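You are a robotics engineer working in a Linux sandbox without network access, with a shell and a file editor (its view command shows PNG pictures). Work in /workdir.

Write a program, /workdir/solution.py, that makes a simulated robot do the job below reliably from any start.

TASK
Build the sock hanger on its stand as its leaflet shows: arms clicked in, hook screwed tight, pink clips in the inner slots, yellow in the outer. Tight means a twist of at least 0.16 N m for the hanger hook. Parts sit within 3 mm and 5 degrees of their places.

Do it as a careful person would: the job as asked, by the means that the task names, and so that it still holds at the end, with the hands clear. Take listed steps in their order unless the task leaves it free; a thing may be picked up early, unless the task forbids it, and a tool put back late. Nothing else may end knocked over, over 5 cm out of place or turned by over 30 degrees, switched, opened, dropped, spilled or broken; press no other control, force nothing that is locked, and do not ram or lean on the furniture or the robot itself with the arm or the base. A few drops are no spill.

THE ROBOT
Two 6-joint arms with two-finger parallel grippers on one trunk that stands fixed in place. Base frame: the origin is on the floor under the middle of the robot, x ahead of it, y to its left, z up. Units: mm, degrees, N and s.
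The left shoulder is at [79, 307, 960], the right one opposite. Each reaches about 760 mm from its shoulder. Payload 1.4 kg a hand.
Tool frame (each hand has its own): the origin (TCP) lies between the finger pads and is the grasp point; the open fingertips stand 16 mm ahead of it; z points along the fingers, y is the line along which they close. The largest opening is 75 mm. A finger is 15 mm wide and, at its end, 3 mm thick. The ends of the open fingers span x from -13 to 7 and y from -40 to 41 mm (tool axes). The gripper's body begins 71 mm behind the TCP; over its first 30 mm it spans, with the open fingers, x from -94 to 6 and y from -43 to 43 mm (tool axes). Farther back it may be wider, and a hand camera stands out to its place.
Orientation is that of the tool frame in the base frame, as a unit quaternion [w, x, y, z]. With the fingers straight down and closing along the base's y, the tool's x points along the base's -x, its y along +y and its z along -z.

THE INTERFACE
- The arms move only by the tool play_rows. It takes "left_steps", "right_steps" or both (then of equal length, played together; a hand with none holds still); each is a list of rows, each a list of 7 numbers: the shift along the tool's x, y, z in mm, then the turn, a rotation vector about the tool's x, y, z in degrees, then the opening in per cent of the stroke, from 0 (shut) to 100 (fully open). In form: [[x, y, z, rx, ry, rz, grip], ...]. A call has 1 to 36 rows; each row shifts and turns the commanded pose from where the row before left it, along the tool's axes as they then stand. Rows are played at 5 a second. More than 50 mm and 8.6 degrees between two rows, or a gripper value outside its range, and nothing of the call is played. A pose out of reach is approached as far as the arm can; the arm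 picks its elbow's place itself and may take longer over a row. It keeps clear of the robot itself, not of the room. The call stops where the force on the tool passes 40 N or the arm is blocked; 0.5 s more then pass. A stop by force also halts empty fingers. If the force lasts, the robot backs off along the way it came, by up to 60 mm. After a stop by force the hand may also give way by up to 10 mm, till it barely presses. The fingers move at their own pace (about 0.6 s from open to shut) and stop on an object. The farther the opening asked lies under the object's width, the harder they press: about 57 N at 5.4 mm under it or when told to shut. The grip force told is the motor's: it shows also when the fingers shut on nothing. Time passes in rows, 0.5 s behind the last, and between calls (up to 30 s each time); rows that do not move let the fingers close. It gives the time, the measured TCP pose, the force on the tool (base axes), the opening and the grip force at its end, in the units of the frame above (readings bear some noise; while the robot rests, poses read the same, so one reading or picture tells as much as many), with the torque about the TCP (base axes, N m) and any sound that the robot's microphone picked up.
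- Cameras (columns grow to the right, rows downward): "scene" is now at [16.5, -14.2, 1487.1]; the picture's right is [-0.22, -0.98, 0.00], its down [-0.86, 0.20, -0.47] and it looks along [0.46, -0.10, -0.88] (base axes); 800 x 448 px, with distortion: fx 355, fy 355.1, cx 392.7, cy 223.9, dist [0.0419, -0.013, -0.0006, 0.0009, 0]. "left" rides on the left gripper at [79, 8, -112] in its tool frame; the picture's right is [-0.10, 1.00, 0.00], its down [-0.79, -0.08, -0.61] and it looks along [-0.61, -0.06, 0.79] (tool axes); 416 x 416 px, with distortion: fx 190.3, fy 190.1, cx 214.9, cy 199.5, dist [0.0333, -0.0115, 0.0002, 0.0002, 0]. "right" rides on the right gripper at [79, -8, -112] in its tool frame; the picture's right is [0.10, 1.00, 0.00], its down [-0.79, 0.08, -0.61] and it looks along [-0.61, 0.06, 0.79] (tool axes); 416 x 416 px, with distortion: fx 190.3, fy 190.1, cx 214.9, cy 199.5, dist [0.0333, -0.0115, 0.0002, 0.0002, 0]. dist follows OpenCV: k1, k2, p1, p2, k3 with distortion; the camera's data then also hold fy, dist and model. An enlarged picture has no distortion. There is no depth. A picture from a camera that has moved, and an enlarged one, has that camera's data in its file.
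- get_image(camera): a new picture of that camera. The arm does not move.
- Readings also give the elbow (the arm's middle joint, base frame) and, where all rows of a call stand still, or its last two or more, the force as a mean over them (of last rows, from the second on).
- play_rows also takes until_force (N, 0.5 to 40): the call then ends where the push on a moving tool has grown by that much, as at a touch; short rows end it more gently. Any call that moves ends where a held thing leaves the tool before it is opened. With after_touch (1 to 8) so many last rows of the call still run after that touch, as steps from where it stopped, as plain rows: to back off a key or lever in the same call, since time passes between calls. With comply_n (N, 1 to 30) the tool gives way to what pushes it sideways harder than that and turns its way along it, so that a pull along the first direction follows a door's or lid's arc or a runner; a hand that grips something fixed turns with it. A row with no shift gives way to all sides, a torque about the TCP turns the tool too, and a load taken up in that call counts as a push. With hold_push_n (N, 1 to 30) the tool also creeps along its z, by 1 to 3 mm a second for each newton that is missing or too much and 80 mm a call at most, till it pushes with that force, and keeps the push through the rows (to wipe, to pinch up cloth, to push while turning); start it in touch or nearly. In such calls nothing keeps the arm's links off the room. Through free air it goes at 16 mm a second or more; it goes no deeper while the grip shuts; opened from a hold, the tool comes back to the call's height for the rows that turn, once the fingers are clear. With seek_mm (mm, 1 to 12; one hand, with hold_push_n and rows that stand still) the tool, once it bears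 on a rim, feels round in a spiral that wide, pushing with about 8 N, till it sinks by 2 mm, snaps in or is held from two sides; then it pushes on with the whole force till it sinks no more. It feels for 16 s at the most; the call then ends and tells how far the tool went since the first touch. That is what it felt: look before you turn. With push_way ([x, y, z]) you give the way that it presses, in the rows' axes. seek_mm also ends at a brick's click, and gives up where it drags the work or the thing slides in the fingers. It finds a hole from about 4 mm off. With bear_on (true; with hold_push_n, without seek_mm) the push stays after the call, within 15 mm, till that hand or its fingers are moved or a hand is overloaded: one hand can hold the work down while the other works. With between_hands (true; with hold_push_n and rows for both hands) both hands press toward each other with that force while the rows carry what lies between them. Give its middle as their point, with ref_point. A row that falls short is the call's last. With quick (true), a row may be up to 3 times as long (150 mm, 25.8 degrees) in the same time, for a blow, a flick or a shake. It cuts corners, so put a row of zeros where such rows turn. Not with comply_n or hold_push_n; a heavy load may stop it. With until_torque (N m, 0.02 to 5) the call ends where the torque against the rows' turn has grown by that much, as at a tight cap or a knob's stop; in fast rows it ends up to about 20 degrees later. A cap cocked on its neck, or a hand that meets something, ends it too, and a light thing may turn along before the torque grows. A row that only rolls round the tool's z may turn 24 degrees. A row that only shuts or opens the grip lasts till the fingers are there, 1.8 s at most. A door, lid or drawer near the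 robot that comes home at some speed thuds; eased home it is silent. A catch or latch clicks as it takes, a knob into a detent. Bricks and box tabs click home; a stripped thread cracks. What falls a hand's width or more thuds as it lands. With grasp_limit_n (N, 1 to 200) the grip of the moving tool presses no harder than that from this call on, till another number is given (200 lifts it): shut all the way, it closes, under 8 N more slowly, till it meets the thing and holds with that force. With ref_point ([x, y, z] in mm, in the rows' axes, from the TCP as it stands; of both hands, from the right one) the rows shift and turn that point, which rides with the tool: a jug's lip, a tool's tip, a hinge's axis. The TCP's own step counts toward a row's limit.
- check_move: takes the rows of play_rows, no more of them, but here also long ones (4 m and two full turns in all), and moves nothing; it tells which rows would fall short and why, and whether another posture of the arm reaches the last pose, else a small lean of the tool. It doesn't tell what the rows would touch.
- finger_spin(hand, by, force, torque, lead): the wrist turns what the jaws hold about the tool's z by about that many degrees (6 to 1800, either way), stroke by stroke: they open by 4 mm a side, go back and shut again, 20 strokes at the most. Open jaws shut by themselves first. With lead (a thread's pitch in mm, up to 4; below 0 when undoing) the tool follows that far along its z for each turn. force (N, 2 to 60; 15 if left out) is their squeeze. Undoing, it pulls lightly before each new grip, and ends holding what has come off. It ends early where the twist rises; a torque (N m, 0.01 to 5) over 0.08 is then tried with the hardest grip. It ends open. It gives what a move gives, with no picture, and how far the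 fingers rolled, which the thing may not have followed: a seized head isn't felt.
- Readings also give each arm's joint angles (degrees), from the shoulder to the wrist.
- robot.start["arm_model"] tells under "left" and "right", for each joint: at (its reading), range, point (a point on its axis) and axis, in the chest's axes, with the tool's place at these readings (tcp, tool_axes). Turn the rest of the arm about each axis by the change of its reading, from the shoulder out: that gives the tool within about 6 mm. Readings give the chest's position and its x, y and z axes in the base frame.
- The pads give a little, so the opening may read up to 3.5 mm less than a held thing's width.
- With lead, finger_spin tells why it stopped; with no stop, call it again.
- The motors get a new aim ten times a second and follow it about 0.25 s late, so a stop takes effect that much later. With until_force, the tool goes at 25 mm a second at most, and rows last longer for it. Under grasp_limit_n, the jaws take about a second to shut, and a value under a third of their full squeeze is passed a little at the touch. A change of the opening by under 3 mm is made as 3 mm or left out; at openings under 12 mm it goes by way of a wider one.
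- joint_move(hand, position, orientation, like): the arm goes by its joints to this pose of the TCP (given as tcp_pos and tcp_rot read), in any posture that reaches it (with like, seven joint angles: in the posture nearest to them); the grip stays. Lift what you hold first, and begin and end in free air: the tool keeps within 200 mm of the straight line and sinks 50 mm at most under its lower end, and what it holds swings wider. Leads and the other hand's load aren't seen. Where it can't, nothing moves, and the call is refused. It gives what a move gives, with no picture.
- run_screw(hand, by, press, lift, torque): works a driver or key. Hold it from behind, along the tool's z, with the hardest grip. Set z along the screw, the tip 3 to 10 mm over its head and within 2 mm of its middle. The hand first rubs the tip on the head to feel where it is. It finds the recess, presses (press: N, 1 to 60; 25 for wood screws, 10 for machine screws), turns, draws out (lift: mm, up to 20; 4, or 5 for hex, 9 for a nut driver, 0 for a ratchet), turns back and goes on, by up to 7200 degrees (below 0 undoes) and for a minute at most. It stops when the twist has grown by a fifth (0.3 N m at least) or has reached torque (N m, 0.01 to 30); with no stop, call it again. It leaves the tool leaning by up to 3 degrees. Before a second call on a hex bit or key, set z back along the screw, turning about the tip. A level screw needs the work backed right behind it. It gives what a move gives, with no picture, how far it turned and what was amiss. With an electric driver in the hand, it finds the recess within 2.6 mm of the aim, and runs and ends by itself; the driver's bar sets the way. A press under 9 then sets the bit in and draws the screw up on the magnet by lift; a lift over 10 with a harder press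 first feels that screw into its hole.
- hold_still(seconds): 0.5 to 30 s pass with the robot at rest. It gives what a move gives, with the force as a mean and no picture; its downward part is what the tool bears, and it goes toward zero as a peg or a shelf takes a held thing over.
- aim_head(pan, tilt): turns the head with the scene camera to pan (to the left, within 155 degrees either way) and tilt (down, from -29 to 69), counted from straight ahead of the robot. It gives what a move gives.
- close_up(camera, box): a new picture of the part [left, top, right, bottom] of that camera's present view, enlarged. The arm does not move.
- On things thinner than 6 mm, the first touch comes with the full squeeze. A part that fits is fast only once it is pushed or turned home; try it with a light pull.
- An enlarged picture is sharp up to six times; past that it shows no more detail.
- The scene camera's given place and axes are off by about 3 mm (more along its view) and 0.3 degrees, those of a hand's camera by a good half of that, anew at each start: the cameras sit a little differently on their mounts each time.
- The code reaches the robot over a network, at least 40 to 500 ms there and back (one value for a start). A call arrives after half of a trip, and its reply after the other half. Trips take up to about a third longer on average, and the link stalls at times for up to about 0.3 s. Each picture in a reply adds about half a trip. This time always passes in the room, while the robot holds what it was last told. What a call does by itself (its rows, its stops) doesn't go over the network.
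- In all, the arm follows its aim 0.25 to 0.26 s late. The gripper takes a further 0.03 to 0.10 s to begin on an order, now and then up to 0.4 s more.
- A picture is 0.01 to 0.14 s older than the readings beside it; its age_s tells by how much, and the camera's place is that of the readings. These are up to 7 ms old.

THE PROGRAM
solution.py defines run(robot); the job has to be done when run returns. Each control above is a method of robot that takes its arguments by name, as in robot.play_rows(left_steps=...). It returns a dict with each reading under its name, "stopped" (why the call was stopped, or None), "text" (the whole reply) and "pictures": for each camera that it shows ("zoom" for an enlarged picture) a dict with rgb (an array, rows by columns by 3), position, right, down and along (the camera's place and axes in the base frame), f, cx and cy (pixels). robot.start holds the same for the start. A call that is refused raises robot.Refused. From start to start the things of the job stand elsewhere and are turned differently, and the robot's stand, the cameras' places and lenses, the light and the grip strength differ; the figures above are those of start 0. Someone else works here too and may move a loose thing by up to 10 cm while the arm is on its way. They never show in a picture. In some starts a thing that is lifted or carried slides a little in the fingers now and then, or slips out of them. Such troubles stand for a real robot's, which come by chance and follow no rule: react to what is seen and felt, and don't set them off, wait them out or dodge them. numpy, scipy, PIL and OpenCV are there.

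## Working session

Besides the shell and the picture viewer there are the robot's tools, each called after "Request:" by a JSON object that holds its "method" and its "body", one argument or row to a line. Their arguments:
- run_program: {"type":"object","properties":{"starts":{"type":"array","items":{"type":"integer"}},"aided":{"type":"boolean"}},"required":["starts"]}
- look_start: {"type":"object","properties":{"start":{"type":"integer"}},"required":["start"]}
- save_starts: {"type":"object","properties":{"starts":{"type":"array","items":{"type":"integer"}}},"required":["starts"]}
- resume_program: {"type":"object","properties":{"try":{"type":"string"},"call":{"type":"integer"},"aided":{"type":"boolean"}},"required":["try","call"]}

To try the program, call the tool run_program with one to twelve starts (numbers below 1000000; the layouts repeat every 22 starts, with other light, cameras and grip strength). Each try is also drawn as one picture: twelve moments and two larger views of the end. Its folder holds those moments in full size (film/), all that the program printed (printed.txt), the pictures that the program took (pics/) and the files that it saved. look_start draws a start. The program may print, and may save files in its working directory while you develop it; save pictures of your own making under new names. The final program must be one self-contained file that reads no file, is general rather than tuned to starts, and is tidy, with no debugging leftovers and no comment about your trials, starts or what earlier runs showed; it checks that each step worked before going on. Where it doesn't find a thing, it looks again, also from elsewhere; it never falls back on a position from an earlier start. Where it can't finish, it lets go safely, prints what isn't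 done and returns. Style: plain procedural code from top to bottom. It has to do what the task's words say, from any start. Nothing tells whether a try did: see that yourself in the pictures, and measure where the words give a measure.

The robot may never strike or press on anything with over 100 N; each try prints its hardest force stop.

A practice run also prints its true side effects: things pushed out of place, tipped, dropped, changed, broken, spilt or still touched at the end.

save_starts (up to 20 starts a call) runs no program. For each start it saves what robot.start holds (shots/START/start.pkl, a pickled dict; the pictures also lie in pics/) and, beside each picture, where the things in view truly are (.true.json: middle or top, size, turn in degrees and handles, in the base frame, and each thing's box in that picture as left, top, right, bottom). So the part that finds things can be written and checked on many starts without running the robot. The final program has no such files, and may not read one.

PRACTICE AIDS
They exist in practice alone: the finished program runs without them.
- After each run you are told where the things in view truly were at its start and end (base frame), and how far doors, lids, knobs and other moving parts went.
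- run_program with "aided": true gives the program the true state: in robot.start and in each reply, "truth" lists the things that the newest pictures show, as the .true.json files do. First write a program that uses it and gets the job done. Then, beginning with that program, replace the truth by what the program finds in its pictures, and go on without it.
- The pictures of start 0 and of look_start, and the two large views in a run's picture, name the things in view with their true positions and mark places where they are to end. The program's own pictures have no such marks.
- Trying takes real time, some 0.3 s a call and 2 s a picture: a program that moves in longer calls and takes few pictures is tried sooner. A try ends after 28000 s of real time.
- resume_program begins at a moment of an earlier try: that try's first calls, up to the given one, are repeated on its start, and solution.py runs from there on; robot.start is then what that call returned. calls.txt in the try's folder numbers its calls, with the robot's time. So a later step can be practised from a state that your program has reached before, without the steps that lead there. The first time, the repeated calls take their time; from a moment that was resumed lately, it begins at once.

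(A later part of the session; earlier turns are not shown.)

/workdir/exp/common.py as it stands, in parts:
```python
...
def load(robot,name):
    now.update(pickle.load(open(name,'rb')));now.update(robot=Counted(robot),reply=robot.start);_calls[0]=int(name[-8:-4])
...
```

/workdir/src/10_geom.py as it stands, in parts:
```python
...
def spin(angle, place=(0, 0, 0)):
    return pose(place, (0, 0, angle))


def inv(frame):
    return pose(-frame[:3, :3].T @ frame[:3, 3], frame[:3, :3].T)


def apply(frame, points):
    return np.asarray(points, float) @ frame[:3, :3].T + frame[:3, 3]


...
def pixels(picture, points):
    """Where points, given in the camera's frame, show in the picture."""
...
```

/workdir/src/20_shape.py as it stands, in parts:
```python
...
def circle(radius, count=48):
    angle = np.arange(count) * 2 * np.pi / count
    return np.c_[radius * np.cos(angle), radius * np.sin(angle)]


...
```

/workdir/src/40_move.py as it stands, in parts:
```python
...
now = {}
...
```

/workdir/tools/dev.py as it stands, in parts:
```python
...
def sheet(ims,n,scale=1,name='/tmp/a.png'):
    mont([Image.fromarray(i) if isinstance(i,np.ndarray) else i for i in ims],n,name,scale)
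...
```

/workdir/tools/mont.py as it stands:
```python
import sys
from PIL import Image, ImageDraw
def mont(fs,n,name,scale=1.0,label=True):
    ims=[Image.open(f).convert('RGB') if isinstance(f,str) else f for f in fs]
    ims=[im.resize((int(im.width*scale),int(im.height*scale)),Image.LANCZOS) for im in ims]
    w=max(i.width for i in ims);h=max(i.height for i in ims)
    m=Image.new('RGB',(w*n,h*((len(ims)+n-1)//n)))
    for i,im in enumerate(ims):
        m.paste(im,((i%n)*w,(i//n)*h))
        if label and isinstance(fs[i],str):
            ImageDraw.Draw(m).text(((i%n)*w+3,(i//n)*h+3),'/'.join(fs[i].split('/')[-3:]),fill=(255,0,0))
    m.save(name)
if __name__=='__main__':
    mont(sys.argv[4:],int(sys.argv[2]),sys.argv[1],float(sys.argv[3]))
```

Request:
{"method": "run_program", "body": {
  "starts": [11,12,13,14,15,16,17,18,19,20,21]
}}

```text
start 11: the program ran to its end; ended at 75 s after 50 calls; force stops 0; side effects: none; picture: runs/035_start11/film.png
truly, at the start (base frame, mm): hanger arm middle [346.0, 235.0, 738.0], turned -100.0 degrees; pink hanger clip middle [455.0, -251.0, 769.0], turned -81.0 degrees; yellow hanger clip middle [461.0, -294.0, 769.0], turned -81.0 degrees; hanger arm middle [393.0, 227.0, 738.0], turned -100.0 degrees; pink hanger clip middle [505.0, -287.0, 769.0], turned -81.0 degrees; yellow hanger clip middle [498.0, -244.0, 769.0], turned -81.0 degrees; hanger arm middle [403.0, 61.0, 726.0], turned 14.0 degrees; pink hanger clip middle [542.0, -237.0, 769.0], turned -81.0 degrees; yellow hanger clip middle [548.0, -281.0, 769.0], turned -81.0 degrees; hanger arm middle [488.0, 210.0, 738.0], turned -100.0 degrees; pink hanger clip middle [592.0, -274.0, 769.0], turned -81.0 degrees; yellow hanger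 clip middle [585.0, -230.0, 769.0], turned -81.0 degrees; hanger arm middle [535.0, 202.0, 738.0], turned -100.0 degrees; pink hanger clip middle [629.0, -224.0, 769.0], turned -81.0 degrees; yellow hanger clip middle [635.0, -267.0, 769.0], turned -81.0 degrees; hanger arm middle [582.0, 194.0, 738.0], turned -100.0 degrees
truly, at the end (base frame, mm): hanger arm middle [346.0, 235.0, 738.0], turned -100.0 degrees; pink hanger clip middle [455.0, -251.0, 769.0], turned -81.0 degrees; yellow hanger clip middle [461.0, -294.0, 769.0], turned -81.0 degrees; hanger arm middle [393.0, 227.0, 738.0], turned -100.0 degrees; pink hanger clip middle [505.0, -287.0, 769.0], turned -81.0 degrees; yellow hanger clip middle [498.0, -244.0, 769.0], turned -81.0 degrees; hanger arm middle [403.0, 61.0, 726.0], turned 14.0 degrees; pink hanger clip middle [542.0, -237.0, 769.0], turned -81.0 degrees; yellow hanger clip middle [548.0, -281.0, 769.0], turned -81.0 degrees; hanger arm middle [488.0, 210.0, 738.0], turned -100.0 degrees; pink hanger clip middle [592.0, -274.0, 769.0], turned -81.0 degrees; yellow hanger clip middle [585.0, -230.0, 769.0], turned -81.0 degrees; hanger arm middle [535.0, 202.0, 738.0], turned -100.0 degrees; pink hanger clip middle [629.0, -224.0, 769.0], turned -81.0 degrees; yellow hanger clip middle [635.0, -267.0, 769.0], turned -81.0 degrees; hanger arm middle [582.0, 194.0, 738.0], turned -100.0 degrees
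19 48
[]
calls 50 real 70 built 0

start 12: the program ran to its end; ended at 87 s after 66 calls; force stops 0; side effects: none; picture: runs/035_start12/film.png
truly, at the start (base frame, mm): hanger arm middle [479.0, 199.0, 738.0], turned -151.0 degrees; pink hanger clip middle [321.0, -64.0, 769.0], turned -140.0 degrees; yellow hanger clip middle [287.0, -92.0, 769.0], turned -140.0 degrees; hanger arm middle [593.0, 243.0, 726.0], turned -68.0 degrees; pink hanger clip middle [316.0, -126.0, 769.0], turned -140.0 degrees; yellow hanger clip middle [349.0, -98.0, 769.0], turned -140.0 degrees; hanger arm middle [525.0, 115.0, 738.0], turned -151.0 degrees; pink hanger clip middle [378.0, -131.0, 769.0], turned -140.0 degrees; yellow hanger clip middle [344.0, -160.0, 769.0], turned -140.0 degrees; hanger arm middle [548.0, 72.0, 738.0], turned -151.0 degrees; pink hanger clip middle [372.0, -193.0, 769.0], turned -140.0 degrees; yellow hanger clip middle [406.0, -165.0, 769.0], turned -140.0 degrees; hanger arm middle [571.0, 30.0, 738.0], turned -151.0 degrees; pink hanger clip middle [434.0, -199.0, 769.0], turned -140.0 degrees; yellow hanger clip middle [401.0, -227.0, 769.0], turned -140.0 degrees; hanger arm middle [593.0, -12.0, 738.0], turned -151.0 degrees
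truly, at the end (base frame, mm): hanger arm middle [479.0, 199.0, 738.0], turned -151.0 degrees; pink hanger clip middle [306.0, -78.0, 769.0], turned -148.0 degrees; yellow hanger clip middle [269.0, -101.0, 769.0], turned -148.0 degrees; hanger arm middle [593.0, 243.0, 726.0], turned -68.0 degrees; pink hanger clip middle [292.0, -138.0, 769.0], turned -148.0 degrees; yellow hanger clip middle [329.0, -115.0, 769.0], turned -149.0 degrees; hanger arm middle [525.0, 115.0, 738.0], turned -151.0 degrees; pink hanger clip middle [352.0, -153.0, 769.0], turned -148.0 degrees; yellow hanger clip middle [315.0, -176.0, 769.0], turned -148.0 degrees; hanger arm middle [548.0, 72.0, 738.0], turned -151.0 degrees; pink hanger clip middle [338.0, -214.0, 769.0], turned -147.0 degrees; yellow hanger clip middle [375.0, -190.0, 769.0], turned -148.0 degrees; hanger arm middle [571.0, 30.0, 738.0], turned -151.0 degrees; pink hanger clip middle [399.0, -227.0, 769.0], turned -148.0 degrees; yellow hanger clip middle [362.0, -251.0, 769.0], turned -148.0 degrees; hanger arm middle [593.0, -12.0, 738.0], turned -151.0 degrees
19 3
[]
calls 66 real 86 built 0

start 13: the program ran to its end; ended at 77 s after 50 calls; force stops 0; side effects: none; picture: runs/035_start13/film.png
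truly, at the start (base frame, mm): hanger arm middle [291.0, 173.0, 738.0], turned -72.0 degrees; pink hanger clip middle [350.0, -193.0, 769.0], turned -87.0 degrees; yellow hanger clip middle [352.0, -237.0, 769.0], turned -87.0 degrees; hanger arm middle [337.0, 188.0, 738.0], turned -72.0 degrees; pink hanger clip middle [396.0, -235.0, 769.0], turned -87.0 degrees; yellow hanger clip middle [394.0, -191.0, 769.0], turned -87.0 degrees; hanger arm middle [382.0, 204.0, 738.0], turned -72.0 degrees; pink hanger clip middle [437.0, -188.0, 769.0], turned -87.0 degrees; yellow hanger clip middle [440.0, -232.0, 769.0], turned -87.0 degrees; hanger arm middle [428.0, 219.0, 738.0], turned -72.0 degrees; pink hanger clip middle [484.0, -230.0, 769.0], turned -87.0 degrees; yellow hanger clip middle [481.0, -186.0, 769.0], turned -87.0 degrees; hanger arm middle [473.0, 234.0, 738.0], turned -72.0 degrees; pink hanger clip middle [525.0, -183.0, 769.0], turned -87.0 degrees; yellow hanger clip middle [528.0, -227.0, 769.0], turned -87.0 degrees; hanger arm middle [519.0, 249.0, 738.0], turned -72.0 degrees
truly, at the end (base frame, mm): hanger arm middle [291.0, 173.0, 738.0], turned -72.0 degrees; pink hanger clip middle [350.0, -193.0, 769.0], turned -87.0 degrees; yellow hanger clip middle [352.0, -237.0, 769.0], turned -87.0 degrees; hanger arm middle [337.0, 188.0, 738.0], turned -72.0 degrees; pink hanger clip middle [396.0, -235.0, 769.0], turned -87.0 degrees; yellow hanger clip middle [394.0, -191.0, 769.0], turned -87.0 degrees; hanger arm middle [382.0, 204.0, 738.0], turned -72.0 degrees; pink hanger clip middle [437.0, -188.0, 769.0], turned -87.0 degrees; yellow hanger clip middle [440.0, -232.0, 769.0], turned -87.0 degrees; hanger arm middle [428.0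, 219.0, 738.0], turned -72.0 degrees; pink hanger clip middle [484.0, -230.0, 769.0], turned -87.0 degrees; yellow hanger clip middle [481.0, -186.0, 769.0], turned -87.0 degrees; hanger arm middle [473.0, 234.0, 738.0], turned -72.0 degrees; pink hanger clip middle [525.0, -183.0, 769.0], turned -87.0 degrees; yellow hanger clip middle [528.0, -227.0, 769.0], turned -87.0 degrees; hanger arm middle [519.0, 249.0, 738.0], turned -72.0 degrees
19 58
[]
calls 50 real 72 built 0

start 14: the program ran to its end; ended at 61 s after 50 calls; force stops 0; side effects: none; picture: runs/035_start14/film.png
truly, at the start (base frame, mm): hanger arm middle [255.0, 166.0, 738.0], turned -107.0 degrees; pink hanger clip middle [286.0, -201.0, 769.0], turned -106.0 degrees; yellow hanger clip middle [273.0, -244.0, 769.0], turned -106.0 degrees; hanger arm middle [306.0, -31.0, 726.0], turned -69.0 degrees; pink hanger clip middle [316.0, -256.0, 769.0], turned -106.0 degrees; yellow hanger clip middle [328.0, -214.0, 769.0], turned -106.0 degrees; hanger arm middle [347.0, 139.0, 738.0], turned -107.0 degrees; pink hanger clip middle [370.0, -226.0, 769.0], turned -106.0 degrees; yellow hanger clip middle [358.0, -268.0, 769.0], turned -106.0 degrees; hanger arm middle [360.0, 262.0, 726.0], turned 173.0 degrees; pink hanger clip middle [400.0, -280.0, 769.0], turned -106.0 degrees; yellow hanger clip middle [412.0, -238.0, 769.0], turned -106.0 degrees; hanger arm middle [439.0, 111.0, 738.0], turned -107.0 degrees; pink hanger clip middle [455.0, -250.0, 769.0], turned -106.0 degrees; yellow hanger clip middle [442.0, -293.0, 769.0], turned -106.0 degrees; hanger arm middle [485.0, 97.0, 738.0], turned -107.0 degrees
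truly, at the end (base frame, mm): hanger arm middle [255.0, 166.0, 738.0], turned -107.0 degrees; pink hanger clip middle [286.0, -201.0, 769.0], turned -106.0 degrees; yellow hanger clip middle [273.0, -244.0, 769.0], turned -106.0 degrees; hanger arm middle [306.0, -31.0, 726.0], turned -69.0 degrees; pink hanger clip middle [316.0, -256.0, 769.0], turned -106.0 degrees; yellow hanger clip middle [328.0, -214.0, 769.0], turned -106.0 degrees; hanger arm middle [347.0, 139.0, 738.0], turned -107.0 degrees; pink hanger clip middle [370.0, -226.0, 769.0], turned -106.0 degrees; yellow hanger clip middle [358.0, -268.0, 769.0], turned -106.0 degrees; hanger arm middle [360.0, 262.0, 726.0], turned 173.0 degrees; pink hanger clip middle [400.0, -280.0, 769.0], turned -106.0 degrees; yellow hanger clip middle [412.0, -238.0, 769.0], turned -106.0 degrees; hanger arm middle [439.0, 111.0, 738.0], turned -107.0 degrees; pink hanger clip middle [455.0, -250.0, 769.0], turned -106.0 degrees; yellow hanger clip middle [442.0, -293.0, 769.0], turned -106.0 degrees; hanger arm middle [485.0, 97.0, 738.0], turned -107.0 degrees
19 32
[]
calls 50 real 69 built 0

start 15: the program ran to its end; ended at 113 s after 66 calls; force stops 0; side effects: none; picture: runs/035_start15/film.png
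truly, at the start (base frame, mm): hanger arm middle [344.0, 163.0, 738.0], turned -86.0 degrees; pink hanger clip middle [448.0, -228.0, 769.0], turned -83.0 degrees; yellow hanger clip middle [453.0, -271.0, 769.0], turned -83.0 degrees; hanger arm middle [392.0, 167.0, 738.0], turned -86.0 degrees; pink hanger clip middle [497.0, -266.0, 769.0], turned -83.0 degrees; yellow hanger clip middle [492.0, -222.0, 769.0], turned -83.0 degrees; hanger arm middle [440.0, 171.0, 738.0], turned -86.0 degrees; pink hanger clip middle [536.0, -217.0, 769.0], turned -83.0 degrees; yellow hanger clip middle [541.0, -261.0, 769.0], turned -83.0 degrees; hanger arm middle [446.0, 0.0, 726.0], turned -78.0 degrees; pink hanger clip middle [584.0, -256.0, 769.0], turned -83.0 degrees; yellow hanger clip middle [579.0, -212.0, 769.0], turned -83.0 degrees; hanger arm middle [536.0, 178.0, 738.0], turned -86.0 degrees; pink hanger clip middle [623.0, -207.0, 769.0], turned -83.0 degrees; yellow hanger clip middle [628.0, -251.0, 769.0], turned -83.0 degrees; hanger arm middle [584.0, 181.0, 738.0], turned -86.0 degrees
truly, at the end (base frame, mm): hanger arm middle [344.0, 163.0, 738.0], turned -86.0 degrees; pink hanger clip middle [453.0, -257.0, 769.0], turned -78.0 degrees; yellow hanger clip middle [462.0, -300.0, 769.0], turned -78.0 degrees; hanger arm middle [392.0, 167.0, 738.0], turned -86.0 degrees; pink hanger clip middle [505.0, -291.0, 769.0], turned -77.0 degrees; yellow hanger clip middle [496.0, -247.0, 769.0], turned -78.0 degrees; hanger arm middle [440.0, 171.0, 738.0], turned -86.0 degrees; pink hanger clip middle [539.0, -238.0, 769.0], turned -77.0 degrees; yellow hanger clip middle [548.0, -281.0, 769.0], turned -77.0 degrees; hanger arm middle [446.0, 0.0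, 726.0], turned -78.0 degrees; pink hanger clip middle [591.0, -271.0, 769.0], turned -77.0 degrees; yellow hanger clip middle [582.0, -228.0, 769.0], turned -77.0 degrees; hanger arm middle [536.0, 178.0, 738.0], turned -86.0 degrees; pink hanger clip middle [624.0, -218.0, 769.0], turned -77.0 degrees; yellow hanger clip middle [634.0, -261.0, 769.0], turned -77.0 degrees; hanger arm middle [584.0, 181.0, 738.0], turned -86.0 degrees
19 5
[]
calls 66 real 109 built 0

start 16: the program ran to its end; ended at 110 s after 81 calls; force stops 0; side effects: none; picture: runs/035_start16/film.png
truly, at the start (base frame, mm): hanger arm middle [316.0, 43.0, 738.0], turned -71.0 degrees; pink hanger clip middle [434.0, -304.0, 769.0], turned -60.0 degrees; yellow hanger clip middle [456.0, -342.0, 769.0], turned -60.0 degrees; hanger arm middle [361.0, 59.0, 738.0], turned -71.0 degrees; pink hanger clip middle [494.0, -320.0, 769.0], turned -60.0 degrees; yellow hanger clip middle [472.0, -282.0, 769.0], turned -60.0 degrees; hanger arm middle [407.0, 74.0, 738.0], turned -71.0 degrees; pink hanger clip middle [510.0, -260.0, 769.0], turned -60.0 degrees; yellow hanger clip middle [532.0, -298.0, 769.0], turned -60.0 degrees; hanger arm middle [452.0, 90.0, 738.0], turned -71.0 degrees; pink hanger clip middle [570.0, -276.0, 769.0], turned -60.0 degrees; yellow hanger clip middle [548.0, -238.0, 769.0], turned -60.0 degrees; hanger arm middle [497.0, 106.0, 738.0], turned -71.0 degrees; pink hanger clip middle [587.0, -216.0, 769.0], turned -60.0 degrees; yellow hanger clip middle [608.0, -254.0, 769.0], turned -60.0 degrees; hanger arm middle [543.0, 122.0, 738.0], turned -71.0 degrees
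truly, at the end (base frame, mm): hanger arm middle [316.0, 43.0, 738.0], turned -71.0 degrees; pink hanger clip middle [443.0, -299.0, 769.0], turned -62.0 degrees; yellow hanger clip middle [463.0, -338.0, 769.0], turned -62.0 degrees; hanger arm middle [361.0, 59.0, 738.0], turned -71.0 degrees; pink hanger clip middle [502.0, -317.0, 769.0], turned -62.0 degrees; yellow hanger clip middle [482.0, -278.0, 769.0], turned -62.0 degrees; hanger arm middle [407.0, 74.0, 738.0], turned -71.0 degrees; pink hanger clip middle [521.0, -258.0, 769.0], turned -62.0 degrees; yellow hanger clip middle [541.0, -297.0, 769.0], turned -62.0 degrees; hanger arm middle [452.0, 90.0, 738.0], turned -71.0 degrees; pink hanger clip middle [580.0, -276.0, 769.0], turned -62.0 degrees; yellow hanger clip middle [560.0, -237.0, 769.0], turned -62.0 degrees; hanger arm middle [497.0, 106.0, 738.0], turned -71.0 degrees; pink hanger clip middle [598.0, -217.0, 769.0], turned -62.0 degrees; yellow hanger clip middle [619.0, -256.0, 769.0], turned -62.0 degrees; hanger arm middle [543.0, 122.0, 738.0], turned -71.0 degrees
19 2
[]
calls 81 real 113 built 0

start 17: the program ran to its end; ended at 85 s after 66 calls; force stops 0; side effects: none; picture: runs/035_start17/film.png
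truly, at the start (base frame, mm): hanger arm middle [323.0, 101.0, 738.0], turned -96.0 degrees; pink hanger clip middle [408.0, -250.0, 769.0], turned -59.0 degrees; yellow hanger clip middle [430.0, -288.0, 769.0], turned -59.0 degrees; hanger arm middle [371.0, 96.0, 738.0], turned -96.0 degrees; pink hanger clip middle [468.0, -266.0, 769.0], turned -59.0 degrees; yellow hanger clip middle [446.0, -228.0, 769.0], turned -59.0 degrees; hanger arm middle [418.0, 91.0, 738.0], turned -96.0 degrees; pink hanger clip middle [483.0, -205.0, 769.0], turned -59.0 degrees; yellow hanger clip middle [506.0, -243.0, 769.0], turned -59.0 degrees; hanger arm middle [466.0, 85.0, 738.0], turned -96.0 degrees; pink hanger clip middle [544.0, -221.0, 769.0], turned -59.0 degrees; yellow hanger clip middle [521.0, -183.0, 769.0], turned -59.0 degrees; hanger arm middle [514.0, 80.0, 738.0], turned -96.0 degrees; pink hanger clip middle [559.0, -160.0, 769.0], turned -59.0 degrees; yellow hanger clip middle [582.0, -198.0, 769.0], turned -59.0 degrees; hanger arm middle [561.0, 75.0, 738.0], turned -96.0 degrees
truly, at the end (base frame, mm): hanger arm middle [323.0, 101.0, 738.0], turned -96.0 degrees; pink hanger clip middle [420.0, -270.0, 769.0], turned -69.0 degrees; yellow hanger clip middle [436.0, -311.0, 769.0], turned -69.0 degrees; hanger arm middle [371.0, 96.0, 738.0], turned -96.0 degrees; pink hanger clip middle [477.0, -295.0, 769.0], turned -69.0 degrees; yellow hanger clip middle [462.0, -254.0, 769.0], turned -70.0 degrees; hanger arm middle [418.0, 91.0, 738.0], turned -96.0 degrees; pink hanger clip middle [503.0, -239.0, 769.0], turned -69.0 degrees; yellow hanger clip middle [519.0, -280.0, 769.0], turned -70.0 degrees; hanger arm middle [466.0, 85.0,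 738.0], turned -96.0 degrees; pink hanger clip middle [560.0, -265.0, 769.0], turned -69.0 degrees; yellow hanger clip middle [544.0, -224.0, 769.0], turned -69.0 degrees; hanger arm middle [514.0, 80.0, 738.0], turned -96.0 degrees; pink hanger clip middle [585.0, -208.0, 769.0], turned -69.0 degrees; yellow hanger clip middle [601.0, -249.0, 769.0], turned -69.0 degrees; hanger arm middle [561.0, 75.0, 738.0], turned -96.0 degrees
19 6
[]
calls 66 real 96 built 0

start 18: the program ran to its end; ended at 83 s after 66 calls; force stops 0; side effects: none; picture: runs/035_start18/film.png
truly, at the start (base frame, mm): hanger arm middle [338.0, 192.0, 738.0], turned -95.0 degrees; pink hanger clip middle [354.0, -254.0, 769.0], turned -78.0 degrees; yellow hanger clip middle [363.0, -297.0, 769.0], turned -78.0 degrees; hanger arm middle [386.0, 188.0, 738.0], turned -95.0 degrees; pink hanger clip middle [406.0, -288.0, 769.0], turned -78.0 degrees; yellow hanger clip middle [397.0, -245.0, 769.0], turned -78.0 degrees; hanger arm middle [442.0, 9.0, 726.0], turned -161.0 degrees; pink hanger clip middle [440.0, -236.0, 769.0], turned -78.0 degrees; yellow hanger clip middle [449.0, -279.0, 769.0], turned -78.0 degrees; hanger arm middle [482.0, 179.0, 738.0], turned -95.0 degrees; pink hanger clip middle [492.0, -269.0, 769.0], turned -78.0 degrees; yellow hanger clip middle [483.0, -226.0, 769.0], turned -78.0 degrees; hanger arm middle [529.0, 174.0, 738.0], turned -95.0 degrees; pink hanger clip middle [526.0, -217.0, 769.0], turned -78.0 degrees; yellow hanger clip middle [535.0, -260.0, 769.0], turned -78.0 degrees; hanger arm middle [577.0, 170.0, 738.0], turned -95.0 degrees
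truly, at the end (base frame, mm): hanger arm middle [338.0, 192.0, 738.0], turned -95.0 degrees; pink hanger clip middle [357.0, -256.0, 769.0], turned -83.0 degrees; yellow hanger clip middle [362.0, -300.0, 769.0], turned -83.0 degrees; hanger arm middle [386.0, 188.0, 738.0], turned -95.0 degrees; pink hanger clip middle [406.0, -295.0, 769.0], turned -83.0 degrees; yellow hanger clip middle [401.0, -251.0, 769.0], turned -83.0 degrees; hanger arm middle [442.0, 9.0, 726.0], turned -161.0 degrees; pink hanger clip middle [444.0, -246.0, 769.0], turned -83.0 degrees; yellow hanger clip middle [450.0, -289.0, 769.0], turned -83.0 degrees; hanger arm middle [482.0, 179.0, 738.0], turned -95.0 degrees; pink hanger clip middle [493.0, -284.0, 769.0], turned -83.0 degrees; yellow hanger clip middle [488.0, -240.0, 769.0], turned -83.0 degrees; hanger arm middle [529.0, 174.0, 738.0], turned -95.0 degrees; pink hanger clip middle [532.0, -234.0, 769.0], turned -83.0 degrees; yellow hanger clip middle [537.0, -278.0, 769.0], turned -83.0 degrees; hanger arm middle [577.0, 170.0, 738.0], turned -95.0 degrees
19 2
[]
calls 66 real 89 built 0

start 19: the program ran to its end; ended at 58 s after 50 calls; force stops 0; side effects: none; picture: runs/035_start19/film.png
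truly, at the start (base frame, mm): hanger arm middle [413.0, -25.0, 726.0], turned -3.0 degrees; pink hanger clip middle [363.0, -308.0, 769.0], turned -92.0 degrees; yellow hanger clip middle [361.0, -352.0, 769.0], turned -92.0 degrees; hanger arm middle [350.0, 161.0, 738.0], turned -96.0 degrees; pink hanger clip middle [405.0, -354.0, 769.0], turned -92.0 degrees; yellow hanger clip middle [407.0, -310.0, 769.0], turned -92.0 degrees; hanger arm middle [398.0, 156.0, 738.0], turned -96.0 degrees; pink hanger clip middle [451.0, -311.0, 769.0], turned -92.0 degrees; yellow hanger clip middle [449.0, -355.0, 769.0], turned -92.0 degrees; hanger arm middle [445.0, 151.0, 738.0], turned -96.0 degrees; pink hanger clip middle [493.0, -357.0, 769.0], turned -92.0 degrees; yellow hanger clip middle [495.0, -313.0, 769.0], turned -92.0 degrees; hanger arm middle [493.0, 146.0, 738.0], turned -96.0 degrees; pink hanger clip middle [539.0, -314.0, 769.0], turned -92.0 degrees; yellow hanger clip middle [537.0, -358.0, 769.0], turned -92.0 degrees; hanger arm middle [541.0, 141.0, 738.0], turned -96.0 degrees
truly, at the end (base frame, mm): hanger arm middle [413.0, -25.0, 726.0], turned -3.0 degrees; pink hanger clip middle [363.0, -308.0, 769.0], turned -92.0 degrees; yellow hanger clip middle [361.0, -352.0, 769.0], turned -92.0 degrees; hanger arm middle [350.0, 161.0, 738.0], turned -96.0 degrees; pink hanger clip middle [405.0, -354.0, 769.0], turned -92.0 degrees; yellow hanger clip middle [407.0, -310.0, 769.0], turned -92.0 degrees; hanger arm middle [398.0, 156.0, 738.0], turned -96.0 degrees; pink hanger clip middle [451.0, -311.0, 769.0], turned -92.0 degrees; yellow hanger clip middle [449.0, -355.0, 769.0], turned -92.0 degrees; hanger arm middle [445.0, 151.0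, 738.0], turned -96.0 degrees; pink hanger clip middle [493.0, -357.0, 769.0], turned -92.0 degrees; yellow hanger clip middle [495.0, -313.0, 769.0], turned -92.0 degrees; hanger arm middle [493.0, 146.0, 738.0], turned -96.0 degrees; pink hanger clip middle [539.0, -314.0, 769.0], turned -92.0 degrees; yellow hanger clip middle [537.0, -358.0, 769.0], turned -92.0 degrees; hanger arm middle [541.0, 141.0, 738.0], turned -96.0 degrees
19 39
[]
calls 50 real 61 built 0

start 20: the program ran to its end; ended at 96 s after 66 calls; force stops 0; side effects: none; picture: runs/035_start20/film.png
truly, at the start (base frame, mm): hanger arm middle [289.0, 165.0, 738.0], turned -86.0 degrees; pink hanger clip middle [427.0, -204.0, 769.0], turned -61.0 degrees; yellow hanger clip middle [448.0, -243.0, 769.0], turned -61.0 degrees; hanger arm middle [337.0, 168.0, 738.0], turned -86.0 degrees; pink hanger clip middle [487.0, -221.0, 769.0], turned -61.0 degrees; yellow hanger clip middle [466.0, -183.0, 769.0], turned -61.0 degrees; hanger arm middle [385.0, 172.0, 738.0], turned -86.0 degrees; pink hanger clip middle [504.0, -162.0, 769.0], turned -61.0 degrees; yellow hanger clip middle [525.0, -200.0, 769.0], turned -61.0 degrees; hanger arm middle [433.0, 175.0, 738.0], turned -86.0 degrees; pink hanger clip middle [564.0, -179.0, 769.0], turned -61.0 degrees; yellow hanger clip middle [543.0, -140.0, 769.0], turned -61.0 degrees; hanger arm middle [481.0, 178.0, 738.0], turned -86.0 degrees; pink hanger clip middle [581.0, -119.0, 769.0], turned -61.0 degrees; yellow hanger clip middle [603.0, -158.0, 769.0], turned -61.0 degrees; hanger arm middle [529.0, 182.0, 738.0], turned -86.0 degrees
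truly, at the end (base frame, mm): hanger arm middle [289.0, 165.0, 738.0], turned -86.0 degrees; pink hanger clip middle [440.0, -220.0, 769.0], turned -72.0 degrees; yellow hanger clip middle [453.0, -262.0, 769.0], turned -72.0 degrees; hanger arm middle [337.0, 168.0, 738.0], turned -86.0 degrees; pink hanger clip middle [495.0, -248.0, 769.0], turned -72.0 degrees; yellow hanger clip middle [482.0, -206.0, 769.0], turned -72.0 degrees; hanger arm middle [385.0, 172.0, 738.0], turned -86.0 degrees; pink hanger clip middle [524.0, -193.0, 769.0], turned -72.0 degrees; yellow hanger clip middle [538.0, -235.0, 769.0], turned -73.0 degrees; hanger arm middle [433.0, 175.0, 738.0], turned -86.0 degrees; pink hanger clip middle [580.0, -221.0, 769.0], turned -72.0 degrees; yellow hanger clip middle [565.0, -179.0, 769.0], turned -72.0 degrees; hanger arm middle [481.0, 178.0, 738.0], turned -86.0 degrees; pink hanger clip middle [607.0, -165.0, 769.0], turned -71.0 degrees; yellow hanger clip middle [621.0, -207.0, 769.0], turned -72.0 degrees; hanger arm middle [529.0, 182.0, 738.0], turned -86.0 degrees
19 1
[]
calls 66 real 89 built 0

start 21: the program ran to its end; ended at 65 s after 50 calls; force stops 0; side effects: none; picture: runs/035_start21/film.png
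truly, at the start (base frame, mm): hanger arm middle [345.0, 65.0, 738.0], turned -87.0 degrees; pink hanger clip middle [432.0, -229.0, 769.0], turned -101.0 degrees; yellow hanger clip middle [424.0, -272.0, 769.0], turned -101.0 degrees; hanger arm middle [393.0, 68.0, 738.0], turned -87.0 degrees; pink hanger clip middle [467.0, -281.0, 769.0], turned -101.0 degrees; yellow hanger clip middle [476.0, -237.0, 769.0], turned -101.0 degrees; hanger arm middle [441.0, 71.0, 738.0], turned -87.0 degrees; pink hanger clip middle [519.0, -245.0, 769.0], turned -101.0 degrees; yellow hanger clip middle [511.0, -289.0, 769.0], turned -101.0 degrees; hanger arm middle [489.0, 74.0, 738.0], turned -87.0 degrees; pink hanger clip middle [554.0, -297.0, 769.0], turned -101.0 degrees; yellow hanger clip middle [562.0, -254.0, 769.0], turned -101.0 degrees; hanger arm middle [537.0, 76.0, 738.0], turned -87.0 degrees; pink hanger clip middle [605.0, -262.0, 769.0], turned -101.0 degrees; yellow hanger clip middle [597.0, -305.0, 769.0], turned -101.0 degrees; hanger arm middle [619.0, 295.0, 726.0], turned 9.0 degrees
truly, at the end (base frame, mm): hanger arm middle [345.0, 65.0, 738.0], turned -87.0 degrees; pink hanger clip middle [432.0, -229.0, 769.0], turned -101.0 degrees; yellow hanger clip middle [424.0, -272.0, 769.0], turned -101.0 degrees; hanger arm middle [393.0, 68.0, 738.0], turned -87.0 degrees; pink hanger clip middle [467.0, -281.0, 769.0], turned -101.0 degrees; yellow hanger clip middle [476.0, -237.0, 769.0], turned -101.0 degrees; hanger arm middle [441.0, 71.0, 738.0], turned -87.0 degrees; pink hanger clip middle [519.0, -245.0, 769.0], turned -101.0 degrees; yellow hanger clip middle [511.0, -289.0, 769.0], turned -101.0 degrees; hanger arm middle [489.0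, 74.0, 738.0], turned -87.0 degrees; pink hanger clip middle [554.0, -297.0, 769.0], turned -101.0 degrees; yellow hanger clip middle [562.0, -254.0, 769.0], turned -101.0 degrees; hanger arm middle [537.0, 76.0, 738.0], turned -87.0 degrees; pink hanger clip middle [605.0, -262.0, 769.0], turned -101.0 degrees; yellow hanger clip middle [597.0, -305.0, 769.0], turned -101.0 degrees; hanger arm middle [619.0, 295.0, 726.0], turned 9.0 degrees
19 35
[]
calls 50 real 63 built 0
```

Request:
{"method": "run_program", "body": {
  "starts": [5,8,9,10]
}}

```text
start 5: the program ran to its end; ended at 79 s after 50 calls; force stops 0; side effects: none; picture: runs/036_start5/film.png
truly, at the start (base frame, mm): hanger arm middle [381.0, 169.0, 738.0], turned -81.0 degrees; pink hanger clip middle [411.0, -183.0, 769.0], turned -101.0 degrees; yellow hanger clip middle [403.0, -226.0, 769.0], turned -101.0 degrees; hanger arm middle [461.0, 17.0, 726.0], turned -165.0 degrees; pink hanger clip middle [446.0, -235.0, 769.0], turned -101.0 degrees; yellow hanger clip middle [454.0, -191.0, 769.0], turned -101.0 degrees; hanger arm middle [444.0, 319.0, 726.0], turned 166.0 degrees; pink hanger clip middle [497.0, -200.0, 769.0], turned -101.0 degrees; yellow hanger clip middle [489.0, -243.0, 769.0], turned -101.0 degrees; hanger arm middle [524.0, 191.0, 738.0], turned -81.0 degrees; pink hanger clip middle [532.0, -251.0, 769.0], turned -101.0 degrees; yellow hanger clip middle [541.0, -208.0, 769.0], turned -101.0 degrees; hanger arm middle [571.0, 199.0, 738.0], turned -81.0 degrees; pink hanger clip middle [584.0, -217.0, 769.0], turned -101.0 degrees; yellow hanger clip middle [575.0, -260.0, 769.0], turned -101.0 degrees; hanger arm middle [619.0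, 206.0, 738.0], turned -81.0 degrees
truly, at the end (base frame, mm): hanger arm middle [381.0, 169.0, 738.0], turned -81.0 degrees; pink hanger clip middle [411.0, -183.0, 769.0], turned -101.0 degrees; yellow hanger clip middle [403.0, -226.0, 769.0], turned -101.0 degrees; hanger arm middle [461.0, 17.0, 726.0], turned -165.0 degrees; pink hanger clip middle [446.0, -235.0, 769.0], turned -101.0 degrees; yellow hanger clip middle [454.0, -191.0, 769.0], turned -101.0 degrees; hanger arm middle [444.0, 319.0, 726.0], turned 166.0 degrees; pink hanger clip middle [497.0, -200.0, 769.0], turned -101.0 degrees; yellow hanger clip middle [489.0, -243.0, 769.0], turned -101.0 degrees; hanger arm middle [524.0, 191.0, 738.0], turned -81.0 degrees; pink hanger clip middle [532.0, -251.0, 769.0], turned -101.0 degrees; yellow hanger clip middle [541.0, -208.0, 769.0], turned -101.0 degrees; hanger arm middle [571.0, 199.0, 738.0], turned -81.0 degrees; pink hanger clip middle [584.0, -217.0, 769.0], turned -101.0 degrees; yellow hanger clip middle [575.0, -260.0, 769.0], turned -101.0 degrees; hanger arm middle [619.0, 206.0, 738.0], turned -81.0 degrees
19 42
[]
calls 50 real 73 built 0

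start 8: the program ran to its end; ended at 100 s after 66 calls; force stops 0; side effects: none; picture: runs/036_start8/film.png
truly, at the start (base frame, mm): hanger arm middle [251.0, 63.0, 738.0], turned -104.0 degrees; pink hanger clip middle [376.0, -195.0, 769.0], turned -103.0 degrees; yellow hanger clip middle [366.0, -238.0, 769.0], turned -103.0 degrees; hanger arm middle [297.0, 51.0, 738.0], turned -104.0 degrees; pink hanger clip middle [409.0, -248.0, 769.0], turned -103.0 degrees; yellow hanger clip middle [419.0, -205.0, 769.0], turned -103.0 degrees; hanger arm middle [344.0, 39.0, 738.0], turned -104.0 degrees; pink hanger clip middle [461.0, -216.0, 769.0], turned -103.0 degrees; yellow hanger clip middle [451.0, -258.0, 769.0], turned -103.0 degrees; hanger arm middle [390.0, 27.0, 738.0], turned -104.0 degrees; pink hanger clip middle [494.0, -268.0, 769.0], turned -103.0 degrees; yellow hanger clip middle [504.0, -226.0, 769.0], turned -103.0 degrees; hanger arm middle [437.0, 15.0, 738.0], turned -104.0 degrees; pink hanger clip middle [547.0, -236.0, 769.0], turned -103.0 degrees; yellow hanger clip middle [537.0, -279.0, 769.0], turned -103.0 degrees; hanger arm middle [483.0, 3.0, 738.0], turned -104.0 degrees
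truly, at the end (base frame, mm): hanger arm middle [251.0, 63.0, 738.0], turned -104.0 degrees; pink hanger clip middle [367.0, -231.0, 769.0], turned -95.0 degrees; yellow hanger clip middle [363.0, -275.0, 769.0], turned -95.0 degrees; hanger arm middle [297.0, 51.0, 738.0], turned -104.0 degrees; pink hanger clip middle [407.0, -279.0, 769.0], turned -95.0 degrees; yellow hanger clip middle [411.0, -235.0, 769.0], turned -95.0 degrees; hanger arm middle [344.0, 39.0, 738.0], turned -104.0 degrees; pink hanger clip middle [455.0, -239.0, 769.0], turned -95.0 degrees; yellow hanger clip middle [451.0, -283.0, 769.0], turned -95.0 degrees; hanger arm middle [390.0, 27.0, 738.0], turned -104.0 degrees; pink hanger clip middle [495.0, -287.0, 769.0], turned -95.0 degrees; yellow hanger clip middle [499.0, -243.0, 769.0], turned -95.0 degrees; hanger arm middle [437.0, 15.0, 738.0], turned -104.0 degrees; pink hanger clip middle [543.0, -247.0, 769.0], turned -95.0 degrees; yellow hanger clip middle [539.0, -290.0, 769.0], turned -95.0 degrees; hanger arm middle [483.0, 3.0, 738.0], turned -104.0 degrees
19 -32
[]
calls 66 real 100 built 0

start 9: the program ran to its end; ended at 120 s after 81 calls; force stops 0; side effects: none; picture: runs/036_start9/film.png
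truly, at the start (base frame, mm): hanger arm middle [294.0, 11.0, 738.0], turned -75.0 degrees; pink hanger clip middle [345.0, -304.0, 769.0], turned -68.0 degrees; yellow hanger clip middle [362.0, -344.0, 769.0], turned -68.0 degrees; hanger arm middle [341.0, 24.0, 738.0], turned -75.0 degrees; pink hanger clip middle [402.0, -328.0, 769.0], turned -68.0 degrees; yellow hanger clip middle [386.0, -287.0, 769.0], turned -68.0 degrees; hanger arm middle [387.0, 36.0, 738.0], turned -75.0 degrees; pink hanger clip middle [427.0, -271.0, 769.0], turned -68.0 degrees; yellow hanger clip middle [443.0, -312.0, 769.0], turned -68.0 degrees; hanger arm middle [433.0, 49.0, 738.0], turned -75.0 degrees; pink hanger clip middle [484.0, -295.0, 769.0], turned -68.0 degrees; yellow hanger clip middle [468.0, -254.0, 769.0], turned -68.0 degrees; hanger arm middle [480.0, 61.0, 738.0], turned -75.0 degrees; pink hanger clip middle [509.0, -238.0, 769.0], turned -68.0 degrees; yellow hanger clip middle [525.0, -279.0, 769.0], turned -68.0 degrees; hanger arm middle [526.0, 73.0, 738.0], turned -75.0 degrees
truly, at the end (base frame, mm): hanger arm middle [294.0, 11.0, 738.0], turned -75.0 degrees; pink hanger clip middle [343.0, -277.0, 769.0], turned -79.0 degrees; yellow hanger clip middle [352.0, -321.0, 769.0], turned -78.0 degrees; hanger arm middle [341.0, 24.0, 738.0], turned -75.0 degrees; pink hanger clip middle [395.0, -312.0, 769.0], turned -78.0 degrees; yellow hanger clip middle [386.0, -268.0, 769.0], turned -79.0 degrees; hanger arm middle [387.0, 36.0, 738.0], turned -75.0 degrees; pink hanger clip middle [429.0, -260.0, 769.0], turned -79.0 degrees; yellow hanger clip middle [438.0, -304.0, 769.0], turned -79.0 degrees; hanger arm middle [433.0, 49.0, 738.0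], turned -75.0 degrees; pink hanger clip middle [481.0, -295.0, 769.0], turned -79.0 degrees; yellow hanger clip middle [473.0, -252.0, 769.0], turned -79.0 degrees; hanger arm middle [480.0, 61.0, 738.0], turned -75.0 degrees; pink hanger clip middle [516.0, -243.0, 769.0], turned -79.0 degrees; yellow hanger clip middle [525.0, -286.0, 769.0], turned -79.0 degrees; hanger arm middle [526.0, 73.0, 738.0], turned -75.0 degrees
19 7
[]
calls 81 real 121 built 0

start 10: the program ran to its end; ended at 120 s after 81 calls; force stops 0; side effects: none; picture: runs/036_start10/film.png
truly, at the start (base frame, mm): hanger arm middle [447.0, 164.0, 738.0], turned -125.0 degrees; pink hanger clip middle [421.0, -89.0, 769.0], turned -160.0 degrees; yellow hanger clip middle [380.0, -105.0, 769.0], turned -160.0 degrees; hanger arm middle [486.0, 136.0, 738.0], turned -125.0 degrees; pink hanger clip middle [395.0, -146.0, 769.0], turned -160.0 degrees; yellow hanger clip middle [437.0, -131.0, 769.0], turned -160.0 degrees; hanger arm middle [526.0, 109.0, 738.0], turned -125.0 degrees; pink hanger clip middle [452.0, -172.0, 769.0], turned -160.0 degrees; yellow hanger clip middle [411.0, -187.0, 769.0], turned -160.0 degrees; hanger arm middle [565.0, 82.0, 738.0], turned -125.0 degrees; pink hanger clip middle [426.0, -228.0, 769.0], turned -160.0 degrees; yellow hanger clip middle [467.0, -213.0, 769.0], turned -160.0 degrees; hanger arm middle [605.0, 55.0, 738.0], turned -125.0 degrees; pink hanger clip middle [483.0, -254.0, 769.0], turned -160.0 degrees; yellow hanger clip middle [441.0, -270.0, 769.0], turned -160.0 degrees; hanger arm middle [644.0, 27.0, 738.0], turned -125.0 degrees
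truly, at the end (base frame, mm): hanger arm middle [447.0, 164.0, 738.0], turned -125.0 degrees; pink hanger clip middle [373.0, -96.0, 769.0], turned 176.0 degrees; yellow hanger clip middle [329.0, -93.0, 769.0], turned 176.0 degrees; hanger arm middle [486.0, 136.0, 738.0], turned -125.0 degrees; pink hanger clip middle [325.0, -137.0, 769.0], turned 176.0 degrees; yellow hanger clip middle [369.0, -141.0, 769.0], turned 174.0 degrees; hanger arm middle [526.0, 109.0, 738.0], turned -125.0 degrees; pink hanger clip middle [365.0, -185.0, 769.0], turned 176.0 degrees; yellow hanger clip middle [321.0, -181.0, 769.0], turned 175.0 degrees; hanger arm middle [565.0, 82.0, 738.0], turned -125.0 degrees; pink hanger clip middle [318.0, -226.0, 769.0], turned 176.0 degrees; yellow hanger clip middle [362.0, -229.0, 769.0], turned 176.0 degrees; hanger arm middle [605.0, 55.0, 738.0], turned -125.0 degrees; pink hanger clip middle [359.0, -273.0, 769.0], turned 178.0 degrees; yellow hanger clip middle [315.0, -270.0, 769.0], turned 177.0 degrees; hanger arm middle [644.0, 27.0, 738.0], turned -125.0 degrees
19 -5
[]
calls 81 real 131 built 0
```

```bash
cd /workdir; ls runs/036_start8/*.pkl runs/036_start8/pano*; grep block runs/036_start8/log.txt runs/036_start10/log.txt; python3 - <<'E'
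exec(open('/workdir/tools/dev.py').read())
ims=[]
for r in('036_start8','036_start10'):
    now.update(pickle.load(open(glob.glob(f'runs/{r}/ready*')[0],'rb')))
    im=cv2.imread(sorted(glob.glob(f'runs/{r}/pano*'))[-1])[:,:,::-1].copy();p=dict(f=4*now['lens']['scene']['f'],cx=1120.,cy=460.)
    for u in pixels(p,apply(inv(now['scene']),now['clutter'][::2])):cv2.circle(im,tuple(int(v) for v in u),1,(255,0,0),-1)
    for k in range(6):
        for x in (76,125):
            u=pixels(p,apply(inv(now['scene']),apply(now['hub']@spin(60*k),(x,0,-60))))[0];cv2.circle(im,tuple(int(v) for v in u),9,(0,255,0),2)
    ims.append(im[100:1000,700:1900])
sheet(ims,2,0.7)
E
```

```text
runs/036_start8/first0000.pkl
runs/036_start8/pano0050.jpg
runs/036_start8/pano0066.jpg
runs/036_start8/ready0066.pkl
runs/036_start8/sv0050.pkl
runs/036_start8/sv0066.pkl
runs/036_start8/log.txt:block -50.8 [0. 0. 0.]
runs/036_start8/log.txt:block -31.7 [  21.19    1.79 -171.97]
runs/036_start10/log.txt:block -73.3 [0. 0. 0.]
runs/036_start10/log.txt:block -36.7 [ 41.46  -7.89 -14.89]
runs/036_start10/log.txt:block -5.1 [ 93.15 -28.77 155.47]
```

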